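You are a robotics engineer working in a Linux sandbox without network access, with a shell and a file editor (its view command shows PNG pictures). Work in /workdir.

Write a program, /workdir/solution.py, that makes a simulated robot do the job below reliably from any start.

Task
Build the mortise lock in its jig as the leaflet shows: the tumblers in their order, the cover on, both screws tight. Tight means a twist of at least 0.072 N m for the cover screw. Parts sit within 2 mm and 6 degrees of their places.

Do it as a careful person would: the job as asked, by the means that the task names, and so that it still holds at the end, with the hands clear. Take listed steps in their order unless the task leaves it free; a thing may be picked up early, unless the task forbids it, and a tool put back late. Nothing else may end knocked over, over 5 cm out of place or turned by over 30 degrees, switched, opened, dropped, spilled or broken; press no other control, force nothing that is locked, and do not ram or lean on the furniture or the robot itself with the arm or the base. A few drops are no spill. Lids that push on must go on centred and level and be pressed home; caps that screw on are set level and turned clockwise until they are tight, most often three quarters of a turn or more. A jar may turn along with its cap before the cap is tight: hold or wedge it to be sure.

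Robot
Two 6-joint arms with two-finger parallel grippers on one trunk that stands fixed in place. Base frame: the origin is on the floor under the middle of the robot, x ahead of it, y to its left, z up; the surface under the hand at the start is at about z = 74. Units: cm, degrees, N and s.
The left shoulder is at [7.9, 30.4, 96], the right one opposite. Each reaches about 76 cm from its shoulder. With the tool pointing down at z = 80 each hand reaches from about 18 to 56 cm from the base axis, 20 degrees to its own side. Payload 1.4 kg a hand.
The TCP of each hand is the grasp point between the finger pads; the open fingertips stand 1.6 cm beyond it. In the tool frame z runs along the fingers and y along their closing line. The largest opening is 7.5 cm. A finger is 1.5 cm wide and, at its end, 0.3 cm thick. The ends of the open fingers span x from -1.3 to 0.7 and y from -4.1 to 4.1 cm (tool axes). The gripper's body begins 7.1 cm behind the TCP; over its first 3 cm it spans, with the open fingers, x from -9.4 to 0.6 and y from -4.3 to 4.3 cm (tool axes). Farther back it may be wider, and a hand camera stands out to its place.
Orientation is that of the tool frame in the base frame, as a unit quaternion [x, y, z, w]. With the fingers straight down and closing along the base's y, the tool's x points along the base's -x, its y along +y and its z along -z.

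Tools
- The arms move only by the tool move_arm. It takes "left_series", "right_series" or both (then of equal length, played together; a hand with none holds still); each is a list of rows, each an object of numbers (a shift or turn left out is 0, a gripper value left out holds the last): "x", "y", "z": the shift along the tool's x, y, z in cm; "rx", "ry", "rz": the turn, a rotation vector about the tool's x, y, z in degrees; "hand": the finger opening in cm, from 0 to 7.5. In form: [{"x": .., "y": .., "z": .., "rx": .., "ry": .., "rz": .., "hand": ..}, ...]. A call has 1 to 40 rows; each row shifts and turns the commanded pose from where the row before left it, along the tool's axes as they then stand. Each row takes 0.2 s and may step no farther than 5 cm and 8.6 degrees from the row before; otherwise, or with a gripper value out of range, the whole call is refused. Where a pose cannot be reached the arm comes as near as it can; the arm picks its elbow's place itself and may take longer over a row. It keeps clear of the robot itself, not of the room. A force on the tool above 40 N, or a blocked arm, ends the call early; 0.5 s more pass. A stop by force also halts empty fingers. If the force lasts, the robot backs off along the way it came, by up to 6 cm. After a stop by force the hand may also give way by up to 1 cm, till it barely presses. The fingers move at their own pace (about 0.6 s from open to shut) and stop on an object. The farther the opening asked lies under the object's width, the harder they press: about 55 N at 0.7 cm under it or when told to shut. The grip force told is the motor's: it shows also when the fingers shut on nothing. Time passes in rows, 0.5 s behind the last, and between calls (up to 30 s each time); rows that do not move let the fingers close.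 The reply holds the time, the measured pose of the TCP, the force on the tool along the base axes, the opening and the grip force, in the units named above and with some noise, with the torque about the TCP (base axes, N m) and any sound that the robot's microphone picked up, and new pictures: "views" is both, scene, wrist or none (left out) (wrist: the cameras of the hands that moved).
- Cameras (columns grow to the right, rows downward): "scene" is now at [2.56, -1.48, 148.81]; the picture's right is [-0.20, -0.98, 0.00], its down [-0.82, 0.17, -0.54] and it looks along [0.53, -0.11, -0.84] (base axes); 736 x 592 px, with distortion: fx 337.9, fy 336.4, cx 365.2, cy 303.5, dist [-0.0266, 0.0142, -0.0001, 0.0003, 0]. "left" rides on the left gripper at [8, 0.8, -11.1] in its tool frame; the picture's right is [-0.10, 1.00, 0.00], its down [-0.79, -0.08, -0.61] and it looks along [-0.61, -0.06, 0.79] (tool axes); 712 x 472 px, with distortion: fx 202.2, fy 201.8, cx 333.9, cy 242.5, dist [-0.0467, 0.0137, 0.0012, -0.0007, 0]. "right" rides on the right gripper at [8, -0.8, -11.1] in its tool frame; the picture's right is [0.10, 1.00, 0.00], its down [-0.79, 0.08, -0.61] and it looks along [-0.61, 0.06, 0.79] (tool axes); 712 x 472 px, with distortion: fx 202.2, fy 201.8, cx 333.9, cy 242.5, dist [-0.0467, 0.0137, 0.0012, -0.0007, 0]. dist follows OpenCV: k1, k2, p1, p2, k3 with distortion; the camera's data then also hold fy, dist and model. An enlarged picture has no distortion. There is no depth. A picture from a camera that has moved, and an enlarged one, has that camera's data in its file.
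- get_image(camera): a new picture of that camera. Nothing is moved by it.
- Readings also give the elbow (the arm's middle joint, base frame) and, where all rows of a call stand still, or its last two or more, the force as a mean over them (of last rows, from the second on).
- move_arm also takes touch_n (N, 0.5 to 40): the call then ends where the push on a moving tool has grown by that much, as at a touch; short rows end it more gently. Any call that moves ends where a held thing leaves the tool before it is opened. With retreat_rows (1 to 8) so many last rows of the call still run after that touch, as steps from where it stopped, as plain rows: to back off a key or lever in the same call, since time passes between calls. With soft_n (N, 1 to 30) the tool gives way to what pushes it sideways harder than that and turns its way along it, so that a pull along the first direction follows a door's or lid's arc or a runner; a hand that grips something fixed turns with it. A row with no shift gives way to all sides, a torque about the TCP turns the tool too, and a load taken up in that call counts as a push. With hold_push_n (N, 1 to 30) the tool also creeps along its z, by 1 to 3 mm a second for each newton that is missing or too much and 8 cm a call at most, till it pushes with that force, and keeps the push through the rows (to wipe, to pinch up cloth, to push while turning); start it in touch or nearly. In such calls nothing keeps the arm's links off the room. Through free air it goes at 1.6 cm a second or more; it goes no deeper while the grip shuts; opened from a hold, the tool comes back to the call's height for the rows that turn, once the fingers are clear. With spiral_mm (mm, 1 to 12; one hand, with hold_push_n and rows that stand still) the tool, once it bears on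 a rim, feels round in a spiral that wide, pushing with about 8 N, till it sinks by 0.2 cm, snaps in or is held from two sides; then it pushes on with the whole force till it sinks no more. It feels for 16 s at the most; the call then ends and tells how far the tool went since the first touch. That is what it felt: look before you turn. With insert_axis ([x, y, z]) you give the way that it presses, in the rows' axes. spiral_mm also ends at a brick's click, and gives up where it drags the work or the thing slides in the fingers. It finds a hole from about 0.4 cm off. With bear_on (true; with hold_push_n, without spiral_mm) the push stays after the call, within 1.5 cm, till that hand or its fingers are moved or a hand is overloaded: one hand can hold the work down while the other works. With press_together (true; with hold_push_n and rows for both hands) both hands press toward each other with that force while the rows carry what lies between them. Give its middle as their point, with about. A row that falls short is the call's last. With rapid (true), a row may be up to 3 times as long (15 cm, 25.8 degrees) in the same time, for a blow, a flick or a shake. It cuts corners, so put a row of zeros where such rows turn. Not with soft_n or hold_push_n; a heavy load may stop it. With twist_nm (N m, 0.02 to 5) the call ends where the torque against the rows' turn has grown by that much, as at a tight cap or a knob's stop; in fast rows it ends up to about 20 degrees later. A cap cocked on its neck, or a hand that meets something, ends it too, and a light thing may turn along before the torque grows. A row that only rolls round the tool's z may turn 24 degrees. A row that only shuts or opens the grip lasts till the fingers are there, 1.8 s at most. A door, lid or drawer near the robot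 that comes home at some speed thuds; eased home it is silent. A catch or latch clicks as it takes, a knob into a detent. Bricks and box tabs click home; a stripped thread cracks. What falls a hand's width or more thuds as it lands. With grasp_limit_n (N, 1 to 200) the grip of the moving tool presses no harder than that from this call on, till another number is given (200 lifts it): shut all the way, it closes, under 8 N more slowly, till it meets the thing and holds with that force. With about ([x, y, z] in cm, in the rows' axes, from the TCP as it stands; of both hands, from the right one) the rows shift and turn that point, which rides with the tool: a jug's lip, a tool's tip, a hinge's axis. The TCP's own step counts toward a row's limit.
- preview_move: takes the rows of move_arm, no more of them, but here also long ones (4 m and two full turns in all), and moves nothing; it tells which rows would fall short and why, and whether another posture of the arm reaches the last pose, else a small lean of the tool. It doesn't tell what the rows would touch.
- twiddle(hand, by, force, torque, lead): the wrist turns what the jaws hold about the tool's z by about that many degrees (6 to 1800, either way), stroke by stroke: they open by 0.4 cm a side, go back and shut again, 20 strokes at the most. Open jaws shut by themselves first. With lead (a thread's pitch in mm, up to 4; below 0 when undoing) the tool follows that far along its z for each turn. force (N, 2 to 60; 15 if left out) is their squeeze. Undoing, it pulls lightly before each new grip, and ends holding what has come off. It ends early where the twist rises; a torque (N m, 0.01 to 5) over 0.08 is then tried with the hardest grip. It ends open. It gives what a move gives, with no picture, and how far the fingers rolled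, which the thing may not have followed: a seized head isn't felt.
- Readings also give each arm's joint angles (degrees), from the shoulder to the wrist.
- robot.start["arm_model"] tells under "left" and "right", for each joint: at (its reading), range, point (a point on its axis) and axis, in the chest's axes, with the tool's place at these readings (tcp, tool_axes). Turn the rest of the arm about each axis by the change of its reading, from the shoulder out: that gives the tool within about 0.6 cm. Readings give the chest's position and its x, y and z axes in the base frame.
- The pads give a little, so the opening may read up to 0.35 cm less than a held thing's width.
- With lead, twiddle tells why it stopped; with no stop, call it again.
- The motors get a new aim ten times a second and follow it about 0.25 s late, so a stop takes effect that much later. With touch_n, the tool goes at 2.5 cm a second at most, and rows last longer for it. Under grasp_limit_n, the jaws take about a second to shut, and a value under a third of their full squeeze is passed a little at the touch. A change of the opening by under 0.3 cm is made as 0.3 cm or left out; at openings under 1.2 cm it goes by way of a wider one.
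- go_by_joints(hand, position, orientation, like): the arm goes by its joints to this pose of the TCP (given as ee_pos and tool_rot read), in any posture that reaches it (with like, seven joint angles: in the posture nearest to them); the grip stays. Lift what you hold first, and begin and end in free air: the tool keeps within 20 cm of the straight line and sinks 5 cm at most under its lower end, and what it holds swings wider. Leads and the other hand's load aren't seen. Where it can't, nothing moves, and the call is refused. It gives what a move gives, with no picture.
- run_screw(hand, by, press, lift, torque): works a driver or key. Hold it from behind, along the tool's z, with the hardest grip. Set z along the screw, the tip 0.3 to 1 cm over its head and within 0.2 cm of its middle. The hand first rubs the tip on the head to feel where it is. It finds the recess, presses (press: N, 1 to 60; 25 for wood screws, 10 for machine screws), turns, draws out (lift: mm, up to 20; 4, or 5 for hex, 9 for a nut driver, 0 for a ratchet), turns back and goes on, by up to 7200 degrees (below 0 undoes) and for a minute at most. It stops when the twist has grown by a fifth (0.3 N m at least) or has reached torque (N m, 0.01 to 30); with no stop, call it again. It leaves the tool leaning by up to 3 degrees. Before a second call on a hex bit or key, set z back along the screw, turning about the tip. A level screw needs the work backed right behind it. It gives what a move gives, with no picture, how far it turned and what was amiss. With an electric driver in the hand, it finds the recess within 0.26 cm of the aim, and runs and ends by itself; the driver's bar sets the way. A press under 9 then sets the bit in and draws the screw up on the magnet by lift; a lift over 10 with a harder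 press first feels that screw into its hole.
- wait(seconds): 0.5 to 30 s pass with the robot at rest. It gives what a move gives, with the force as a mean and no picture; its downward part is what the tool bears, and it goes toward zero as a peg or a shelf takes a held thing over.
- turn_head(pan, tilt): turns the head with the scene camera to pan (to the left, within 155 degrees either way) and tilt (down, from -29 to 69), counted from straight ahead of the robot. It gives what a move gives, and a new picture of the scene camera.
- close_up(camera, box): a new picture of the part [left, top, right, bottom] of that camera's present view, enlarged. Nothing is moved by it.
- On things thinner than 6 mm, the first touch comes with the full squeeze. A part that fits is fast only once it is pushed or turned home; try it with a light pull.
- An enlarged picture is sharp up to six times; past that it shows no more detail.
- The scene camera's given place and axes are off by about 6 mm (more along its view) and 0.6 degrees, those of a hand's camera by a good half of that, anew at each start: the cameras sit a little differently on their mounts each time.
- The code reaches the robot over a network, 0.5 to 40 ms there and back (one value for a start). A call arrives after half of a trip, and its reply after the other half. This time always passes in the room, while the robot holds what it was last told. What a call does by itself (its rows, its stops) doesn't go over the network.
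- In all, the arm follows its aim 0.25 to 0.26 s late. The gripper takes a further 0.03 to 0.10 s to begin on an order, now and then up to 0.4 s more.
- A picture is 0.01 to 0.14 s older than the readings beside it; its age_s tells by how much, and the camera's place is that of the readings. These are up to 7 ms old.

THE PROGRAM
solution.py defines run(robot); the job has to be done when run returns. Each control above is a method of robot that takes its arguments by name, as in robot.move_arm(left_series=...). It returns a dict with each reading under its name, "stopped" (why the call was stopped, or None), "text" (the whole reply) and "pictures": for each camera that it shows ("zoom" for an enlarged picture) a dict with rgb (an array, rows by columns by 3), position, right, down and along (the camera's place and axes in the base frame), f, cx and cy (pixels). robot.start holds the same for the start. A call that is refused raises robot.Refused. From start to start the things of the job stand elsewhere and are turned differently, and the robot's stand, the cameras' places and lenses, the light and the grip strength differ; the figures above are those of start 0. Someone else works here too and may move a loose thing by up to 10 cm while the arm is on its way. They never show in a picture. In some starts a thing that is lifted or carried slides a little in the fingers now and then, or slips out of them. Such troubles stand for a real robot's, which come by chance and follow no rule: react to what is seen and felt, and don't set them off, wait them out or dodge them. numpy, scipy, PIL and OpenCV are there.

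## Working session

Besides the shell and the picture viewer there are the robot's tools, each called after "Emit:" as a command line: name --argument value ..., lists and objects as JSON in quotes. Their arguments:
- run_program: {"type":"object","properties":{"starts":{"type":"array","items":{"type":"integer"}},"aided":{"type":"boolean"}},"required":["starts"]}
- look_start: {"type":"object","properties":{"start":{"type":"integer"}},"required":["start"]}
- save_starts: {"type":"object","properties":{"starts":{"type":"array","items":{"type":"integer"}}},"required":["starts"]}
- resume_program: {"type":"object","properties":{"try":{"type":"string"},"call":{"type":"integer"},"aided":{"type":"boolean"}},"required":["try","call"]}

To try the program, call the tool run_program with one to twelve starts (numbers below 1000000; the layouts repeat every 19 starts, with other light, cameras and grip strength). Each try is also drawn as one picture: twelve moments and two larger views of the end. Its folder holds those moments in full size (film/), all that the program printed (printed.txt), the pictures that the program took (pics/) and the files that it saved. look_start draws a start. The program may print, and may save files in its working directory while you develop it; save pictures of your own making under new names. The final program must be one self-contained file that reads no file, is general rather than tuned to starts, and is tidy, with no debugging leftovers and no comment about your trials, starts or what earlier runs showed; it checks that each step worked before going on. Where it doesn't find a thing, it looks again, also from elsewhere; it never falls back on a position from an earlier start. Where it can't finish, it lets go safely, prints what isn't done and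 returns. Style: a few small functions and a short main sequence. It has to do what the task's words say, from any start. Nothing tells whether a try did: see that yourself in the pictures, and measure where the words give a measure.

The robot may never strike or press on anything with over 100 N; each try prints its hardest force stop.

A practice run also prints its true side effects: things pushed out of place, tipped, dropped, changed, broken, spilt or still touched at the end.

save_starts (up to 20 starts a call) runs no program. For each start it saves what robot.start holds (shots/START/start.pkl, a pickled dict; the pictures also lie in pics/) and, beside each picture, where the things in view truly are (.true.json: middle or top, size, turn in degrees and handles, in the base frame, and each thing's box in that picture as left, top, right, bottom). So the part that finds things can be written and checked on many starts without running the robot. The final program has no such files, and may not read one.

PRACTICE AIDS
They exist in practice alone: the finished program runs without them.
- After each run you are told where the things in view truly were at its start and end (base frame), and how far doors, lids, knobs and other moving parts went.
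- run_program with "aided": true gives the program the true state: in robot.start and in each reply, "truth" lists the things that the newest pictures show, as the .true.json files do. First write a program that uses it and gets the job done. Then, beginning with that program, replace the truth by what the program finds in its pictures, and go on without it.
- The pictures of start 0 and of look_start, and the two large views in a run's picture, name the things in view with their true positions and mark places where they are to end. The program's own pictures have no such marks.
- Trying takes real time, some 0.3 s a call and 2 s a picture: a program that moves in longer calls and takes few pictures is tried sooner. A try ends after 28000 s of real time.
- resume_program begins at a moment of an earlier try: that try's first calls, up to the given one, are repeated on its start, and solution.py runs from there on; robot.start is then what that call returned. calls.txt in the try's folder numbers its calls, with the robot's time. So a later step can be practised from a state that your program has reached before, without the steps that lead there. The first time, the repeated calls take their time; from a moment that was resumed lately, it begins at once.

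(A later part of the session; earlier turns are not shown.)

```bash
cd /workdir/dev; cat v_hand.py
```

```text
# ---------------------------------------------------------------- picking up

HOVER = 3.5  # how high above a grasp the hand arrives and leaves
RISKY = 10  # what it takes off the ease of a grasp if the camera is blind there, or another part may be brushed
LEANS = [np.eye(4)] + [turn(z=a) @ turn(x=lean) @ turn(z=-a) for lean in (10, 20) for a in range(0, 360, 45)]
LEANS += [turn(z=-10), turn(z=10)]


def ease(cell, arm, part, poses, G, widths):
    """How roomy and easy grasps on a part at these poses are for the arm; -inf where they won't do."""
    ground = carry(poses, part.shape.points)[..., 2].min(initial=np.inf) - part.raised
    layout = (poses @ G).shape[:-2]
    tools, widths = (poses @ G).reshape(-1, 4, 4), np.broadcast_to(widths, layout).ravel()
    q, merit, i = np.full((len(tools), 6), np.nan), np.full(len(tools), -np.inf), tools[:, 2, 2] < (0.1 if part.shape is DRIVER else -0.25)
    if i.any():
        q[i] = arm.joints_for(tools[i])
    i = np.flatnonzero(np.isfinite(q).all(1))
    if len(i):
        high = arm.joints_for(shift(z=max(HOVER, part.entry + 1.2)) @ tools[i], q[i])
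        balls, obstacles = arm.balls(q[i], widths[i], False), cell.obstacles(part, ground)
        thin = balls[0, :, 3] < 0.5
        fingers, rest = clearance(obstacles, balls[:, thin], 0.35), clearance(obstacles, balls[:, ~thin], 2.5)
        strain = sum((1 - np.minimum(p - arm.chain.low, arm.chain.high - p) / 12).clip(0).sum(1) for p in (q[i], high))
        strain += (75 - q[i, 2]).clip(0) / 12  # a stretched arm lands less surely
        loose = [(p.shape, p.pose) for p in cell.parts if p is not part and p.pose is not None and not p.done]
        strain += RISKY * (clearance(loose, balls, 1.3) < 1.2)
        fits = (fingers > -0.06 - part.leeway) & (rest > 0) & np.isfinite(strain)
        merit[i] = np.where(fits, 5 * fingers + 0.8 * rest - strain - 2 * tools[i, 2, 2], -np.inf)
    return merit.reshape(layout)


def ease_of_taking(cell, arm, part):
    """ease for each grasp of a part where it lies: more if the hand already hovers over it, less if its like has failed."""
    G, widths, ranks = part.grasps
    leaning = 0.6 * part.akin(inv(part.pose) @ shift(z=-HOVER) @ arm.tool()) - part.misgivings
    blind = cell.behind_stand(part.middle, shift(z=HOVER) @ part.pose @ G @ arm.eye)
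    return ease(cell, arm, part, part.pose, G, widths + part.opening) - 0.5 * ranks + leaning - RISKY * blind


def ease_of_seating(cell, arm, part):
    """ease for each grasp of a part at the seat that suits it best."""
    G, widths, ranks = part.grasps
    merit, i = np.full(len(G), -np.inf), ranks < SPARE
    merit[i] = ease(cell, arm, part, cell.seats(part)[:, None], G[i], widths[i] + 0.4).max(0)
    return merit - part.misgivings


def choose_grasp(cell, part, goals, least=-np.inf, spare=False):
    """The best arm, grasp, width and goal for taking a part from where it lies to a goal of at least that ease; or None."""
    G, widths, ranks = part.grasps
    best, plan, eases = -np.inf, None, np.array([ease_of_taking(cell, arm, part) for arm in cell.arms])
    allowed = (spare | (ranks < SPARE)) & part.from_above(goals[0]) & ((eases > eases.max() - RISKY + 2) | (least == -np.inf))
    for arm, here in zip(cell.arms, np.where(allowed, eases, -np.inf)):
        i = np.argsort(-here)[:min(np.isfinite(here).sum(), 4000 // len(goals))]
        there = ease(cell, arm, part, goals[:, None], G[i], widths[i] + 0.4) - part.misgivings[i] if len(i) else here[:1]
        merit = np.where(there > least, there + here[i], -np.inf) if len(i) else there
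        if merit.max() > best:
            goal, k = np.unravel_index(merit.argmax(), merit.shape)
            best, plan = merit.max(), (arm, G[i[k]], widths[i[k]], goals[goal])
    return plan


def free_places(cell, part, down):
    """Poses in which a part would lie on the bare mat with that direction down, in no order."""
    low, high = part.shape.corners.min(0), part.shape.corners.max(0)
    footprint = np.array([(*p, 0) for p in product(*np.linspace(low, high, 7).T[:2], (low[2], high[2]))])
    bare = cv2.distanceTransform(cv2.medianBlur(cell.top.colours['mat'].astype(np.uint8), 3), cv2.DIST_L2, 3)
    attitudes = np.array([lying(part.shape, turn(z=yaw) @ standing_on(down / norm(down)), 0, 0, TABLE) for yaw in range(0, 360, 20)])
    poses = np.vstack([shift(x, y) @ attitudes for x, y in product(range(24, 60, 3), range(-66, 56, 3))])
    poses = np.random.default_rng(len(part.flops)).permutation(poses)[:4000]
    spots = carry(poses, footprint)
    pixels = cell.top.pixels(spots[..., :3]).clip(0, cell.top.size - 1).astype(int)
    even = bare[pixels[..., 1], pixels[..., 0]].min(1) > 2.2 * cell.top.scale(cell.lock[:3, 3])
    return poses[even][clearance(cell.things(but=part), spots[even], 4.0) > 3]


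def choose_stopover(cell, part, places, worths):
    """Like choose_grasp, with a place from which the part can best be taken on; worths rates each arm's grasps for that."""
    G, widths, _ = part.grasps
    places = places[:400]
    onward = np.full(len(places), -np.inf)
    for arm, worth in zip(cell.arms, worths):
        if np.isfinite(worth).any() and len(places):
            i = np.random.default_rng(0).choice(np.flatnonzero(np.isfinite(worth)), (len(places), 10))
            onward = np.maximum(onward, (worth[i] + ease(cell, arm, part, places[:, None], G[i], widths[i] + part.opening)).max(1))
    order = np.argsort(-onward)[:np.isfinite(onward).sum()]
    return next(filter(None, (choose_grasp(cell, part, places[order[k:k + 15]], spare=True) for k in range(0, len(order), 15))), None)


def choose_relay(cell, part, least=-np.inf):
    """A move to a place on the bench from which the part can be taken to a seat with at least that ease."""
    eases = np.array([ease_of_seating(cell, arm, part) for arm in cell.arms])
    worths = np.where(eases > least + 0.2, 2 * eases - part.grasps[2], -np.inf)
    return choose_stopover(cell, part, free_places(cell, part, part.bases[0]), worths)


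def choose_righting(cell, part):
    """A move that lets a part that has tumbled tip onto a better base, or else brings it to where that can be done."""
    (G, widths, _), now = part.grasps, -part.pose[2, :3]
    better = [base for base in part.bases if base[2] < now[2] - 0.5 and base @ now > -0.55]
    stopovers, worths = free_places(cell, part, now), np.full((2, len(G)), -np.inf)
    for places in filter(len, (free_places(cell, part, base + lean * now)[:60] for lean, base in product((0.25, 0.5), better))):
        plan = choose_grasp(cell, part, places, spare=True)
        if plan:
            return plan
        i = part.from_above(places[0]) & part.from_above(lying(part.shape, part.pose, 0, 0, TABLE))
        for arm, worth in zip(cell.arms * int(i.any()), worths):
            worth[i] = np.maximum(worth[i], ease(cell, arm, part, places[:, None], G[i], widths[i] + 0.4).max(0))
    return choose_stopover(cell, part, stopovers, worths)


def choose_move(cell, part):
    """The next move that brings a part towards a seat. A detour over the bench is worth it for an easier hold there."""
    if not part.upright:
        return choose_righting(cell, part)
    best = max(ease_of_seating(cell, arm, part).max() for arm in cell.arms)
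    for least in best - 1.7, best - 3.2, -np.inf:
        plan = choose_grasp(cell, part, cell.seats(part), least) or choose_relay(cell, part, least)
        if plan:
            return plan


def refine(views, shape, T, frame, slack, blockers, reach=0.3, turns=(np.eye(4),)):
    """A shape's pose near T, or near a turn of it, that fits the views best; and how well it does."""
    M, quality = locate(views, [(shape, T)], frame, slack, blockers, reach, turns, 6)
    return M @ T, quality


def best_guess(views, shape, guesses, slack, blockers, turns, least):
    """Of the poses refined from several guesses, the one that accounts for the most edges; None if it fits less well than least."""
    def merit(T, quality):
        return (quality - 0.45) * sum(len(visible_edges(view, [(shape, T)], blockers)[0]) for view in views)
    fits = [refine(views, shape, T, shift(*apply(T, shape.middle)), slack, blockers, turns=turns) for T in guesses]
    T, quality = max(fits, default=(None, 0), key=lambda f: merit(*f))
    return T if quality > least else None


def guess_by_colour(cell, view, part, point, radius, level):
    """The few likeliest poses of a part within radius of a point in a hand camera's view."""
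    (x, y, _), r = point, radius + 2
    top = overhead([view], x - r, x + r, y - r, y + r, np.clip(150 / radius, 14, 35))
    masks = {name: mask & top.rgb.any(2) for name, mask in top.colours.items()}
    others = [*cell.arms[0].hand()[:2], *cell.arms[1].hand()[:2], *cell.things(but=part), *cell.rests * (part.shape is SCREW)]
    masks = without(top, masks, [(shape, T) for shape, T in others if norm(T[:2, 3] - point[:2]) < r + 60])
    found = sightings(top, masks, part, level, part.tumbled)
    if not part.tumbled and not (found and found[0][0] > SURE):
        found = sightings(top, masks, part, level, True)
    say('  guesses',['%.2f'%f[0] for f in found[:5]]) # DEBUG
    return [T for score, T in found[:4] if score > max(found[0][0] - 0.2, LIKELY)]


def grounded(cell, view, shape, T):
    """A lying shape's pose, moved along the line of sight till it rests on the mat or on a board."""
    middle = apply(T, shape.middle)
    x, y = cell.top.pixels(middle).astype(int).clip(20)
    level = TABLE if cell.top.colours['mat'][y - 20:y + 20, x - 20:x + 20].sum() > 600 else BOARD
    return shift(*view.on_level(view.pixels(middle), middle[2] + level - apply(T, shape.corners)[:, 2].min()) - middle) @ T


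def spot_on_bench(cell, arm, part, point, reach):
    """A part's pose within reach of a point on the bench, or None. The longer it is sought, the less well it need fit."""
    view = arm.look(point, part.shape.radius + reach)
    guesses = guess_by_colour(cell, view, part, point, part.shape.radius + reach, part.level)
    if guesses and part.pose is not None and alike(part.shape, part.pose, guesses[0], 2, 181) and not alike(part.shape, part.pose, guesses[0], 2, 15):
        guesses.append(shift(*apply(guesses[0], part.shape.middle) - part.middle) @ part.pose)
    if part.shape in (SCREW, SPRING):  # the lean and the height of a round thing cannot be told from one side
        guesses = [grounded(cell, view, part.shape, T) for T in guesses[:1]]
        return best_guess([view], part.looks, guesses, (1, 1, 0.02, 0.5, 0.5, 10), arm.hand(), LEANS[:1], 0.5)
    return best_guess([view], part.shape, guesses, (1, 1, 0.3, 6, 6, 10), arm.hand(), LEANS, max(0.72 - 0.1 * len(part.decoys), 0.5))


def spot_in_lock(cell, arm, part, point, reach):
    """A part's pose within reach of a point in or at the lock, as both cameras see it, or None."""
    point = np.r_[point[:2], cell.lock[2, 3] + 1]
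    post_observer(cell, arm, arm.q, point + box(-1, 1, -1, 1, 0, 1))
    views = watch(cell, watchers(arm, part.shape), point, part.shape.radius + reach)
    guesses, known = [cell.seats(part)[0], *[part.pose] * (part.pose is not None)], cell.blockers(but=part)
    if part.shape is COVER:
        guesses.append(refine(views, COVER, guesses[0], guesses[0], (1, 1, 0.5, 8, 8, 10), known, reach, turned(most=48, step=6))[0])
        return best_guess(views, COVER, guesses, (1, 1, 0.5, 8, 8, 10), known, LEANS, 0.6)
    clues = Clues(views, part.shape, point, known)
    if part.shape is SPRING and clues.best(guesses[0], cloud_of_shifts(0.1, 0.05, (-0.1, 0, 0.1, 0.2)))[0] > 3.5:
        return guesses[0]
    guesses = rummage(clues, point, reach, guesses)
    fits = [refine(views, part.shape, T, shift(*apply(T, part.shape.middle)), (0.2, 0.2, 0.2, 4, 4, 4), known, 0.1) for T in guesses]
    poses = [T for guess, (fitted, quality) in zip(guesses, fits) if quality > 0.62
             for T in [fitted, guess][:1 + (part.shape is SPRING)] if rests_on(cell.obstacles(part), part.shape, T)]
    scores = [clues.best(T)[0] - sum(alike(part.shape, T, U, 1, 30) for U in part.decoys) for T in poses]
    say('  rummaged',np.array(scores),np.array([clues.best(T)[0] for T in guesses]),np.array([q for _,q in fits])) # DEBUG
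    if max(scores, default=0) > 4.5:
        return part.unrolled(poses[np.argmax(scores)])


def spot(cell, arm, part, point, reach):
    """Look for a part within reach of a point. Notes its pose, and tells whether it is there."""
    T = (spot_in_lock if cell.over_lock(point) else spot_on_bench)(cell, arm, part, point, reach)
    if T is not None:
        part.pose = T
        part.tumbled |= not part.upright
        note_if_seated(cell, part)
    return T is not None


def look_down_on(cell, point):
    """Bring the nearer hand's camera over a point; returns its arm, or None if there is no room."""
    arm = cell.arms[int(point[1] < 0)]
    q = viewpoints(cell, arm, point, (20, 26), 2.0, arm.other.body(arm.other.parked))
    if len(q):
        sights = (arm.tool(q) @ arm.eye)[:, :3, 3] - point
        travel(cell, arm, q[np.argmin(np.linalg.norm(sights[:, :2], axis=1))], hand=7.5)
        return arm


def search_for(cell, part):
    """Look for a part with the head, then all over the bench with the hands."""
    take_stock(cell)
    for point in np.array([*[cell.lock[:3, 3]] * (part.origin is not None), *product((21, 40, 58), range(-55, 46, 20), [BOARD])]):
        arm = part.pose is None and look_down_on(cell, point)
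        if arm:
            spot(cell, arm, part, point, 11)
    if part.pose is None:
        raise Setback('the %s is not to be seen' % part.name)


def approach(cell, part, choose):
    """Bring a hand over a loose part, looking until the plan that choose makes for it is settled. Returns that plan."""
    plan, planned_for, seen, trouble = None, None, False, 'cannot be made out'
    for looks in range(7):
        if looks < 2 or not plan or not alike(part.shape, planned_for, part.pose, 1, 10):
            plan, planned_for = choose(cell, part), part.pose
        if plan:
            arm, G, width, _ = plan
            hover = shift(z=HOVER) @ part.pose @ G
            if seen and alike(PALM, hover, arm.tool(), 4, 20):
                return plan
            travel(cell, arm, arm.joints_for(hover), hand=min(width + 4, 7.5))
        elif seen and part.leeway < 0.4:
            part.leeway += 0.15
            continue
        else:
            arm = not seen and look_down_on(cell, part.middle)
        seen = arm and any(spot(cell, arm, part, part.middle, reach) for reach in (2.5, 11))
        if part.done:
            return None
        if not seen:
            trouble = 'is not where it was' if arm else 'cannot be reached'
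            break
    part.decoys, part.pose = part.decoys + [part.pose], None
    raise Setback('the %s %s' % (part.name, trouble))


def feel_for_screw(arm, part, G):
    """Touch the ground beside a screw, and put the screw on that level along the line on which it was seen."""
    head = apply(part.pose, [0, 0, 1.56])
    sight = head - (arm.tool() @ arm.eye)[:3, 3]
    arm.move(shift(z=1.0) @ part.pose @ G)
    arm.press(sink=1.9)
    ground = min(apply(T, shape.corners)[:, 2].min() for shape, T in arm.hand()[:2]) - 0.05
    say('  ground',ground,head[2]) # DEBUG
    part.pose = shift(*sight * (ground + 0.42 - head[2]) / sight[2]) @ part.pose
    arm.move(shift(z=1.6) @ part.pose @ G)


def grasp(cell, arm, part, G, width, goal):
    """Close on a part from above and lift it. A screw that is caught askew is only good for laying down elsewhere."""
    depth = 0.05 if cell.over_lock(part.middle) else max(-part.dip - 0.12 * min(len(part.decoys), 2), -0.35)
    if part.shape is SCREW and not cell.over_lock(part.middle):
        feel_for_screw(arm, part, G)
    arm.move(shift(z=1.6) @ part.pose @ G, hand=width + part.opening)
    arm.settle(shift(z=1.4) @ part.pose @ G, 0.1, 0.3)
    for _ in range(3):
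        arm.move(shift(z=depth) @ part.pose @ G)
        if depth - 0.14 < (arm.tool() - part.pose @ G)[2, 3] < 0.19:
            break
    say('  at grasp',((arm.tool()-part.pose@G)@PINCH)[:3,3]) # DEBUG
    arm.grip(0, part.squeeze)
    square = arm.width > max(width - 0.4, 0.15)
    if arm.width > width + 0.2 or not (square or part.shape is SCREW and arm.width > 0.2):
        part.flops, part.decoys = part.flops + [G], part.decoys + [part.pose]
        arm.grip(max(width, arm.width) + part.opening)
        arm.lift(HOVER)
        raise Setback('the fingers did not close on the %s' % part.name)
    arm.load, part.origin, part.goal = [(part.shape, inv(G))], part.pose, goal if square else None
    part.pose, part.level, part.leeway = None, TABLE + 0.25, 0
    arm.lift(HOVER)
    if square:
        check_load(cell, arm, part, [arm.look(*load_view(arm))], turns=(0, -10, 10))


def load_view(arm):
    """The middle of what an arm holds, and the radius that takes it in."""
    (shape, held), = arm.load
    return apply(arm.tool() @ held, shape.middle), shape.radius + 0.6


def check_load(cell, arm, part, views, turns=(0,), slack=(0.15, 0.05, 0.15, 2, 5, 3)):
    """Note how the part now sits in the fingers, between which it may have swung round, and return its pose."""
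    def fit_from(angles, slack):
        leans = [turn(*tool[:3, 1] * angle) for angle in angles]
        return refine(views, part.shape, tool @ arm.load[0][1], tool @ PINCH, slack, blockers, 0.4, leans)
    tool, blockers = arm.tool(), [(shape, T) for shape, T in cell.blockers() if shape is not part.shape or T is part.pose]
    if part.shape is SPRING:  # its coils make its lean hard to see, more so from one side
        turns, slack = (0,), (*slack[:4], 0.5 if len(views) == 1 else 3, slack[5])
    T, quality = fit_from(turns, slack)
    if quality < 0.56 and part.shape not in (DRIVER, SPRING):
        swung = fit_from(range(-60, 61, 10), np.multiply(slack, (1, 1, 1, 1, 6, 1)))
        T, quality = swung if swung[1] > max(quality + 0.12, 0.6) else (T, quality)
    if quality < 0.3 + 0.1 * len(views) or arm.width < 0.2:
        raise Setback('the %s is not in the fingers' % part.name)
    arm.load = [(part.shape, inv(tool) @ T)]
    return T


# ---------------------------------------------------------------- putting in

def tool_for(arm, pose, height=0.0):
    """The tool pose that has the arm's load this high over a pose."""
    return shift(z=height) @ pose @ inv(arm.load[0][1])


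def post_observer(cell, arm, q, marks, eye=None):
    """Bring the other camera to where it sees these points past the arm at q, from another side than eye or the arm's own."""
    other, point, body = arm.other, marks.mean(0), arm.body(q)
    options = viewpoints(cell, other, point, (17, 21, 26, 32, 39), 1.0, body + arm.body())
    eyes = (other.tool(options) @ other.eye)[:, :3, 3]
    sights, own = eyes - point, ((arm.tool(q) @ arm.eye)[:3, 3] if eye is None else eye) - point
    seen = np.mean([~np.any([shape.hides(apply(inv(T), eyes), apply(inv(T), mark)) for shape, T in body[:7] + cell.things()], 0)
                    for mark in marks], 0)
    distance = np.linalg.norm(sights, axis=1)
    worth = seen * np.linalg.norm(np.cross(sights, own), axis=1) * (0.3 + (sights[:, 2] / distance).clip(0, 0.65)) / distance ** 1.7
    for goal in options[np.argsort(-worth * np.where((options == other.q).all(1), 1.25, 1))]:
        if (goal == other.q).all():
            return
        stops = route(cell, other, goal, arm.body())
        if stops is not None:
            return other.glide(*stops, hand=7.5)
    raise Setback('the %s camera finds no place to watch from' % other.side)


def watch(cell, arms, point, radius):
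    """What these arms' cameras see of a place in the lock."""
    views = []
    for arm in arms:
        view, quality = view_of_lock(cell, arm, point, max(radius, 3.8))
        if quality < 0.5:
            view, quality = view_of_lock(cell, arm, point, max(radius, 6), 2.5)
        if quality < 0.45:
            raise Setback('the %s camera has lost the lock' % arm.side)
        arm.nudge(view.pose @ inv(arm.eye))
        views.append(view)
    return views


def watchers(arm, shape):
    """The arms whose cameras see both the lock and a thing at this arm's hand; the cover hides the lock from its own."""
    return [arm.other] if shape is COVER else [arm, arm.other]


def sight_load(cell, arm, part):
    return check_load(cell, arm, part, watch(cell, watchers(arm, part.shape), *load_view(arm)))


def seated(part, T, seat, height, angle, share=1.0):
    """Whether a part at T is over its seat, within this height of it, this angle and this share of its blur."""
    miss = apply(T, part.shape.middle) - apply(seat, part.shape.middle)
    return norm(miss[:2]) < share * part.blur and -0.45 < miss[2] < height and norm(rotvec(T @ inv(seat))) < angle


def note_if_seated(cell, part):
    """Count a part that lies loose as done if its pose is that of its seat. A screw may still lean in its hole."""
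    seat = min(cell.seats(part), key=lambda T: norm(rotvec(inv(T) @ part.pose)))
    if part.shape is SCREW:
        tip, head = apply(inv(seat) @ part.pose, [(0, 0, 0), RECESS])
        done = norm(tip[:2]) < 0.3 and norm(head[:2]) < 0.5 and -0.5 < tip[2] < 0.5
    else:
        done = seated(part, part.pose, seat, 0.22, 12 if part.shape is SPRING else 5.5)
    say('  noted',done,as_six(inv(seat)@part.pose)) # DEBUG
    if done:
        part.pose, part.done = seat, True


def try_entry(cell, arm, part, seat, aim):
    """One go at lining the held part up, off its seat by aim, and pressing it in; where it hangs, it is pushed on sideways.

    Returns None once it is down, or else how far off centre it first came to rest.
    """
    if clearance(cell.obstacles(part), arm.balls(arm.reach(tool_for(arm, seat, part.drop)), loaded=False)) < -0.12:
        part.goal = None
        raise Setback('the %s sits badly in the fingers' % part.name)
    target = shift(*aim) @ seat
    arm.settle(tool_for(arm, target, part.entry), 0.15, 0.2, above=0.35)
    sight_load(cell, arm, part)
    arm.settle(tool_for(arm, target, part.entry), 0.07, 0.17, above=0.35, tries=8)
    sink, height, aside, misses = (arm.tool() - tool_for(arm, seat, part.entry - 0.05))[2, 3], part.entry, np.zeros(2), []
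    for _ in range(5):
        arm.press((tool_for(arm, target, max(height - 0.6, 0)), (*aside, -1)), (tool_for(arm, seat), (*aside, -part.push)), sink=sink)
        T = sight_load(cell, arm, part)
        down, miss = seated(part, T, seat, part.drop, 10), (T - seat)[:3, 3]
        misses.append(miss[:2])
        if down and seated(part, T, seat, part.drop, 10, 0.6) or norm(miss[:2]) > 0.2 * part.push:
            break
        way = -0.23 * part.push * miss[:2] / max(norm(miss[:2]), 0.07)
        sink, height, aside = 0, miss[2], way + aside * (aside @ way > 0)
    if not down:
        arm.move(tool_for(arm, seat, part.entry + 1.0))
        return misses[0]


def lower_in(cell, arm, part, seat):
    """Bring the held part down into its seat, aiming a little against each miss."""
    aim = np.zeros(2)
    for _ in range(5):
        miss = try_entry(cell, arm, part, seat @ turn(z=part.twist), aim)
        if miss is None:
            return part.twist and arm.press((tool_for(arm, seat), (0, 0, -1)))
        aim = np.clip(aim - 0.08 * miss / max(norm(miss), 0.12), -0.2, 0.2)
    part.goal = None
    raise Setback('the %s does not go in' % part.name)


def let_go(arm, part, opening):
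    arm.follow([arm.q])
    arm.grip(arm.width + opening)
    part.pose, part.goal, arm.load = arm.tool() @ arm.load[0][1], None, []
    arm.lift(HOVER)


def put_down(cell, arm, part, place):
    travel(cell, arm, arm.joints_for(tool_for(arm, place, HOVER), spare=3))
    arm.move(tool_for(arm, place, 0.5))
    arm.press((tool_for(arm, place), (0, 0, -1)), sink=0.7)
    let_go(arm, part, part.opening)
    part.level = apply(place, part.shape.corners)[:, 2].min()


def set_aside(cell, arm, part):
    """Lay the held part on a near free place, on its base or just as it hangs; failing that, where it came from."""
    held = arm.load[0][1]
    part.flops.append(inv(held))
    for down in part.bases[0], -(arm.tool() @ held)[2, :3]:
        places = free_places(cell, part, down)
        merit = ease(cell, arm, part, places, inv(held), arm.width + 0.4) - np.linalg.norm((places - arm.tool())[:, :3, 3], axis=1) / 20
        if np.isfinite(merit).any():
            return put_down(cell, arm, part, places[np.argmax(merit)])
    put_down(cell, arm, part, part.origin)


def put_in(cell, arm, part, seat):
    """Line the held part up over its seat under both cameras, lower it in, let go and check that it sits."""
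    high, low = (arm.joints_for(tool_for(arm, seat, part.entry + h), spare=3) for h in (2.5, 0.3))
    travel(cell, arm, high)
    marks = part.shape.corners[np.linspace(0, len(part.shape.corners) - 1, 12).astype(int)]
    post_observer(cell, arm, low, np.vstack([apply(shift(z=h) @ seat, marks) for h in (0.1, part.entry + 0.3)]))
    sight_load(cell, arm, part)
    lower_in(cell, arm, part, seat)
    let_go(arm, part, 0.6)
    if part.shape is not SPRING:  # its outline fits nearly anywhere in the case
        views = watch(cell, watchers(arm, part.shape), part.middle, part.shape.radius + 0.6)
        T, quality = refine(views, part.shape, seat, seat @ shift(*part.shape.middle), (0.2, 0.2, 0.2, 3, 3, 5), cell.blockers(but=part))
        if quality > 0.6:
            part.pose = T
            note_if_seated(cell, part)
    if not part.done and not spot(cell, arm, part, part.middle, 2.5):
        part.pose = None
    if not part.done:
        raise Setback('the %s does not sit right' % part.name)
```

```bash
cd /workdir/dev; cat v_cell.py v_job.py
```

```text
# ---------------------------------------------------------------- the bench and getting about on it

class Cell:
    """The two arms and what is known of the bench. Places count from where the head saw the lock."""

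    def __init__(self, robot):
        self.robot, self.arms, self.parts = robot, (Arm(robot, 'left'), Arm(robot, 'right')), kit()
        self.lock = self.leaflet = self.rack = self.top = None
        self.stand = np.eye(4)
        self.driver = Part('driver', DRIVER, shift(z=15.6), 6.65, driver_grips(), [(0, 0, -1)], opening=3.3)
        self.cover, self.screws, self.rests = self.parts[-3], self.parts[-2:], []
        self.arms[0].other, self.arms[1].other = self.arms[::-1]

    def things(self, but=None):
        """The placed shapes of all that stands on the bench."""
        placed = [(LOCK, self.lock), (LEAFLET, self.leaflet), (RACK, self.rack),
                  *[(p.shape, p.pose) for p in [*self.parts, self.driver] if p is not but]]
        return [(shape, T) for shape, T in placed if T is not None]

    def seats(self, part):
        return self.lock @ part.seat @ part.same

    def over_lock(self, point):
        return (np.abs(apply(inv(self.lock), point)[:2]) < (6.6, 13.6)).all()

    def behind_stand(self, point, cameras):
        """For each of some camera poses, whether the robot's own stand hides the surroundings of a point from it."""
        return STAND.hides(apply(inv(self.stand), cameras[:, :3, 3]), apply(inv(self.stand), point - [1, 0, 0]))

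    def obstacles(self, but=None, ground=TABLE):
        rests = self.rests if but is None or but.shape is SCREW else []  # the other parts lie on theirs
        return [(STAND, self.stand), (TABLETOP, shift(z=min(ground, BOARD + 0.3))), *rests, *self.things(but)]

    def blockers(self, but=None):
        """All that may hide a part from a camera."""
        return [(shape, T) for shape, T in self.things(but) + self.arms[0].body() + self.arms[1].body()
                if but is None or T is not but.pose]


def room(cell, arm, q, others):
    """How clear of the bench's things, and with a wider berth of the other arm's shapes, the arm is at each q."""
    balls, berth = arm.balls(q), max(arm.berth, arm.other.berth)
    return np.minimum(clearance(cell.obstacles(), balls, 4.0), clearance(others, balls, berth + 4) - berth)


def exits(arm, q):
    """Ways out of a posture towards the tucked one, each with its cost and two stops."""
    inward, T = np.array([0, 1, 1, 1, 1, 0]), arm.tool(q)
    backed = [*arm.joints_for(np.array([shift(z=6) @ T, T @ shift(z=-9)]), q, 4.5), q + 0.3 * (1 - inward) * (arm.parked - q)]
    return [(cost + share, p, p + share * inward * (TUCKED - p))
            for cost, p, shares in [(0, q, (0, 0.2, 0.5, 1)), *[(0.8, p, (0.3, 1)) for p in backed if np.isfinite(p).all()]]
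            for share in shares]


def route(cell, arm, goal, others):
    """Stops that lead the arm to the goal, drawn in no more than the things in the way call for; or None.

    A load stays over the bench if there is a way for that.
    """
    second_best = None
    for (_, *out), (_, *back) in sorted(product(exits(arm, arm.q), exits(arm, goal)), key=lambda ways: ways[0][0] + ways[1][0]):
        stops = np.array([arm.q, *out, *back[::-1], goal])
        path = np.vstack([np.linspace(p, q, int(np.abs(q - p).max() / 3) + 2) for p, q in zip(stops, stops[1:])])
        tips = arm.tool(path)[:, :3, 3]
        overhang = arm.load and tips[:, 0].min() < min(tips[0, 0], tips[-1, 0], cell.lock[0, 3] - 19) - 1
        if overhang and second_best is not None:
            continue
        balls = arm.balls(path)
        gaps, apart = clearance(cell.obstacles(), balls, 3.0), clearance(others, balls, max(arm.berth, arm.other.berth) + 1.5)
        needed = np.min([gaps[k] - 0.3 + 0.1 * np.linalg.norm(tips - tips[k], axis=1) for k in (0, -1)], 0)
        if (gaps >= np.minimum(needed, 2.5)).all() and apart.min() > min(apart[0], apart[-1]) - 1:
            if not overhang:
                return stops[1:]
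            second_best = stops[1:]
    return second_best


def travel(cell, arm, goal, hand=None):
    """Take the arm to these joint angles; the other arm makes way if it has to."""
    other = arm.other
    if not np.isfinite(goal).all():
        raise Setback('the %s arm cannot reach there' % arm.side)
    stops = route(cell, arm, goal, other.body()) if room(cell, arm, goal, other.body()) > 0 else None
    if stops is None:
        away = route(cell, other, other.parked, arm.body())
        if away is not None:
            other.glide(*away)
        stops = route(cell, arm, goal, other.body())
    if stops is None:
        raise Setback('the %s arm finds no free way' % arm.side)
    arm.glide(*stops, hand=hand)
    if np.abs(arm.q - goal).max() > 3:
        arm.glide(goal)


def park(cell):
    for arm in cell.arms:
        if np.abs(arm.q - arm.parked).max() > 5:
            travel(cell, arm, arm.parked)


def viewpoints(cell, arm, point, distances, margin, others):
    """Joint angles at which the arm is clear of everything and its camera has the point in view beyond the fingers."""
    spots = np.array([apply(arm.eye, d * np.array([u, v, 1]) / norm([u, v, 1]))
                      for u, v, d in product((-0.6, 0, 0.6), (-0.7, -0.35), distances)])
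    T = np.array([tool_pose(point, yaw, tilt) for yaw, tilt in product(range(-150, 151, 20), range(-15, 61, 15))])
    q = arm.joints_for((T[:, None] @ np.array([shift(*-spot) for spot in spots])).reshape(-1, 4, 4))
    q = np.vstack([arm.q, q[np.isfinite(q).all(1)]])
    seen = apply(inv(arm.tool() @ arm.eye), point)
    good = np.r_[abs(seen[0]) < 0.8 * seen[2] and -0.85 < seen[1] / seen[2] < -0.25, np.ones(len(q) - 1, bool)]
    return q[good & (room(cell, arm, q, others) > margin) & ~cell.behind_stand(point, arm.tool(q) @ arm.eye)]


def find_fixtures(cell, masks):
    """Note where the survey shows the lock, which is screwed down, and the leaflet and the driver's rack, which are not."""
    for name, shape in ('lock', LOCK), ('leaflet', LEAFLET_FOOT), ('rack', RACK_BLOCK):
        if name != 'lock' or cell.lock is None:
            found = detect(cell.top, masks, shape, turned(most=60), TABLE, (1, 1, 0.01, 0.05, 0.05, 10))
            if found and found[0][0] > 0.8:
                setattr(cell, name, found[0][1])
        if getattr(cell, name) is None:
            raise Setback('the %s is not to be seen' % name)
    if not any(shape is DRIVER for arm in cell.arms for shape, _ in arm.load):
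        cell.driver.pose = cell.rack @ cell.driver.seat


def take_stock(cell):
    """Survey the bench with the head, and note where the fixtures and the loose parts are: the plain ones first."""
    park(cell)
    top = cell.top = survey(cell.robot)
    masks = on_table(top)
    find_fixtures(cell, masks)
    loose = sorted((p for p in cell.parts if not p.done), key=lambda p: -p.shape.radius)
    for part in loose:
        part.pose = None
    known = [*cell.things(), (OUT_OF_REACH, shift(z=TABLE))]
    for screws, (least, rim) in product((False, True), ((SURE, 8), (SURE, 3), (SURE - 0.15, 8), (LIKELY, 3))):
        free = without(top, masks, known, rim)
        if screws:
            cell.rests = white_rests(top, without(top, masks, known, 8))
            free = without(top, free, cell.rests, 4)
        for part in [p for p in loose if p.pose is None and (p.shape is SCREW) == screws]:
            found = sightings(top, free, part, part.level, part.tumbled or least == LIKELY)
            if found and found[0][0] > least:
                say('  stock',part.name,'%.2f'%found[0][0]) if least<SURE else 0 # DEBUG
                part.pose = found[0][1]
                free, masks = (without(top, m, [(part.shape, part.pose)]) for m in (free, masks))


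def view_of_lock(cell, arm, point, radius, reach=0.0):
    """A picture near the lock whose camera pose is set right by the lock in it, and how well the lock was found."""
    view, lock = arm.look(point, radius), [(LOCK, cell.lock), *[(COVER, cell.cover.pose)] * cell.cover.done]
    blockers = [(shape, T) for shape, T in cell.blockers() if shape not in dict(lock)]
    scope = dict(rolls=range(-6, 7, 2), zooms=np.arange(0.88, 1.13, 0.04)) if reach else {}
    M, quality = locate([view], lock, shift(*point), np.repeat([0.2 + reach / 2, 0.3 + reach], 3), blockers, reach + 0.6,
                        spread=4 + 2 * reach, **scope)
    view.pose = inv(M) @ view.pose
    return view, quality


def find_fingers(arm):
    """Correct the camera's place on the hand by how it sees the tips of the open fingers."""
    T = arm.tool()
    view, tips = arm.look(T[:3, 3], 4.5), [(Shape(finger.clouds[-1]), U) for finger, U in arm.hand()[:2]]
    fits = [locate([view], tips, T, np.repeat([1.0, 0.5], 3), (), 1.0, spread=6, zooms=(zoom,)) for zoom in np.arange(0.88, 1.13, 0.03)]
    M, quality = max(fits, key=lambda f: f[1])
    if quality < 0.35:
        raise Setback('the %s camera does not see its fingers' % arm.side)
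    arm.eye = inv(M @ T) @ view.pose


def calibrate(cell, arm):
    """Learn the arm's errors from looks at the lock in postures as unlike as can be."""
    middle, other = cell.lock[:3, 3], arm.other
    q = viewpoints(cell, arm, middle, (23, 28), 3.9, other.body(other.parked))
    q = q[(arm.tool(q) @ arm.eye)[:, 2, 3] > middle[2] + 17]
    apart = -np.abs(q - np.median(q, 0)).sum(1)
    for k in range(9):
        goal = q[np.argmax(apart)]
        apart = np.minimum(apart if k else np.inf, np.linalg.norm((q - goal) * [3, 2, 2, 2, 1.5, 0.7], axis=1))
        travel(cell, arm, goal, hand=6)
        if k == 0:
            find_fingers(arm)
        view, quality = view_of_lock(cell, arm, middle, 12, 2 if arm.fixes else 6)
        if quality > 0.6:
            arm.learn(view.pose @ inv(arm.eye))
        if len(arm.fixes) == 7:
            break
    if len(arm.fixes) < 4:
        raise Setback('the %s camera does not find the lock' % arm.side)
    cell.stand = shift(*np.mean([(inv(undo) - a.chain.pose(q))[:3, 3] for a in cell.arms for q, undo in a.fixes], 0))


# ---------------------------------------------------------------- the job

def holder(cell, part):
    """The arm that has a part in its fingers, if any. One that has slipped out over the lock is looked for there."""
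    for arm in cell.arms:
        if arm.load:
            arm.grip(0, part.squeeze)
            if arm.width > 0.2:
                return arm
            print('The %s has slipped out.' % part.name)
            point, arm.load, part.tumbled = load_view(arm)[0], [], len(part.bases) > 1
            arm.lift(HOVER, hand=4)
            if cell.over_lock(point):
                spot(cell, arm, part, np.r_[point[:2], cell.lock[2, 3] + 1], 5)


def deliver(cell, arm, part, goal):
    """Take the held part to a seat or a place on the bench; with no goal, anywhere that is free."""
    if goal is None:
        set_aside(cell, arm, part)
    elif cell.over_lock(goal[:3, 3]):
        put_in(cell, arm, part, goal)
    else:
        put_down(cell, arm, part, goal)


def shift_part(cell, part, choose):
    """Carry a part once, as choose plans it. One that a setback has left in the fingers gets a second chance at its goal."""
    arm = holder(cell, part)
    if arm:
        goal, part.goal = part.goal, None
        return deliver(cell, arm, part, goal)
    if part.pose is None:
        search_for(cell, part)
    plan = not part.done and approach(cell, part, choose)
    if plan:
        arm, G, width, goal = plan
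        grasp(cell, arm, part, G, width, goal)
        deliver(cell, arm, part, part.goal)


def uncover(cell):
    """Lay the cover elsewhere if it lies on other parts, or may be hiding a tumbler."""
    cover, others = cell.cover, [p for p in cell.parts if p is not cell.cover and p.shape is not SCREW]
    if cover.pose is None or any(clearance([(COVER, cover.pose)], carry(p.pose, p.shape.points)) < 1.5 if p.pose is not None
                                 else p.raised for p in others):
        shift_part(cell, cover, choose_relay)
        take_stock(cell)


def fit_part(cell, part):
    """Take a part to its seat, by way of better places on the bench where no one grasp serves."""
    for _ in range(6):
        shift_part(cell, part, choose_move)
        if part.done:
            return
    raise Setback('the %s cannot be taken in a way that suits its seat' % part.name)


def drive_screws(cell):
    """Take the driver, tighten both screws with it, and put it back."""
    arm = holder(cell, cell.driver) or take_driver(cell)
    loose = [screw for screw in cell.screws if not screw.tight and screw.presses <= PRESSES]
    if loose and cell.driver.origin is not None:
        draw_out(cell, arm)
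    for screw in loose:
        tighten(cell, arm, screw)
    put_driver_back(cell, arm)
    if any(not screw.tight and screw.presses <= PRESSES for screw in loose):
        raise Setback('the driver has turned in the fingers')


def persist(cell, step, *subject):
    """Go through a step, and take it up again after each setback, a few times over."""
    for left in range(11, -1, -1):
        try:
            step(cell, *subject)
            break
        except (Setback, cell.robot.Refused) as setback:
            say(trace()) # DEBUG
            print('Setback:', setback)
            if not left:
                raise Setback(setback)
    for arm in cell.arms:
        arm.berth = BERTH


def stand_down(cell):
    """Put down whatever a hand still holds, and move the hands clear."""
    for arm in cell.arms:
        if arm.load and arm.width > 0.2:
            part = next(p for p in [*cell.parts, cell.driver] if p.shape is arm.load[0][0] and p.pose is None)
            put_driver_back(cell, arm) if part is cell.driver else set_aside(cell, arm, part)
        arm.load = []
    park(cell)


def run(robot):
    cell = Cell(robot)
    try:
        persist(cell, take_stock)
        for arm in cell.arms:
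            persist(cell, calibrate, arm)
        mark('uncover') # DEBUG
        persist(cell, uncover)
        for part in cell.parts:
            mark(part.name) # DEBUG
            if part is cell.screws[0]:
                persist(cell, take_stock)
            persist(cell, fit_part, part)
        mark('driver') # DEBUG
        persist(cell, drive_screws)
    except Setback as setback:
        print('Giving up:', setback)
    except Exception: say(trace()) # DEBUG
    mark('end') # DEBUG
    try:
        persist(cell, stand_down)
    except Setback as setback:
        print('The hands are not clear:', setback)
    undone = ['fit the ' + p.name for p in cell.parts if not p.done] + ['tighten the ' + s.name for s in cell.screws if not s.tight]
    print('Not done: ' + ', '.join(undone) if undone else 'The lock is built.')
```

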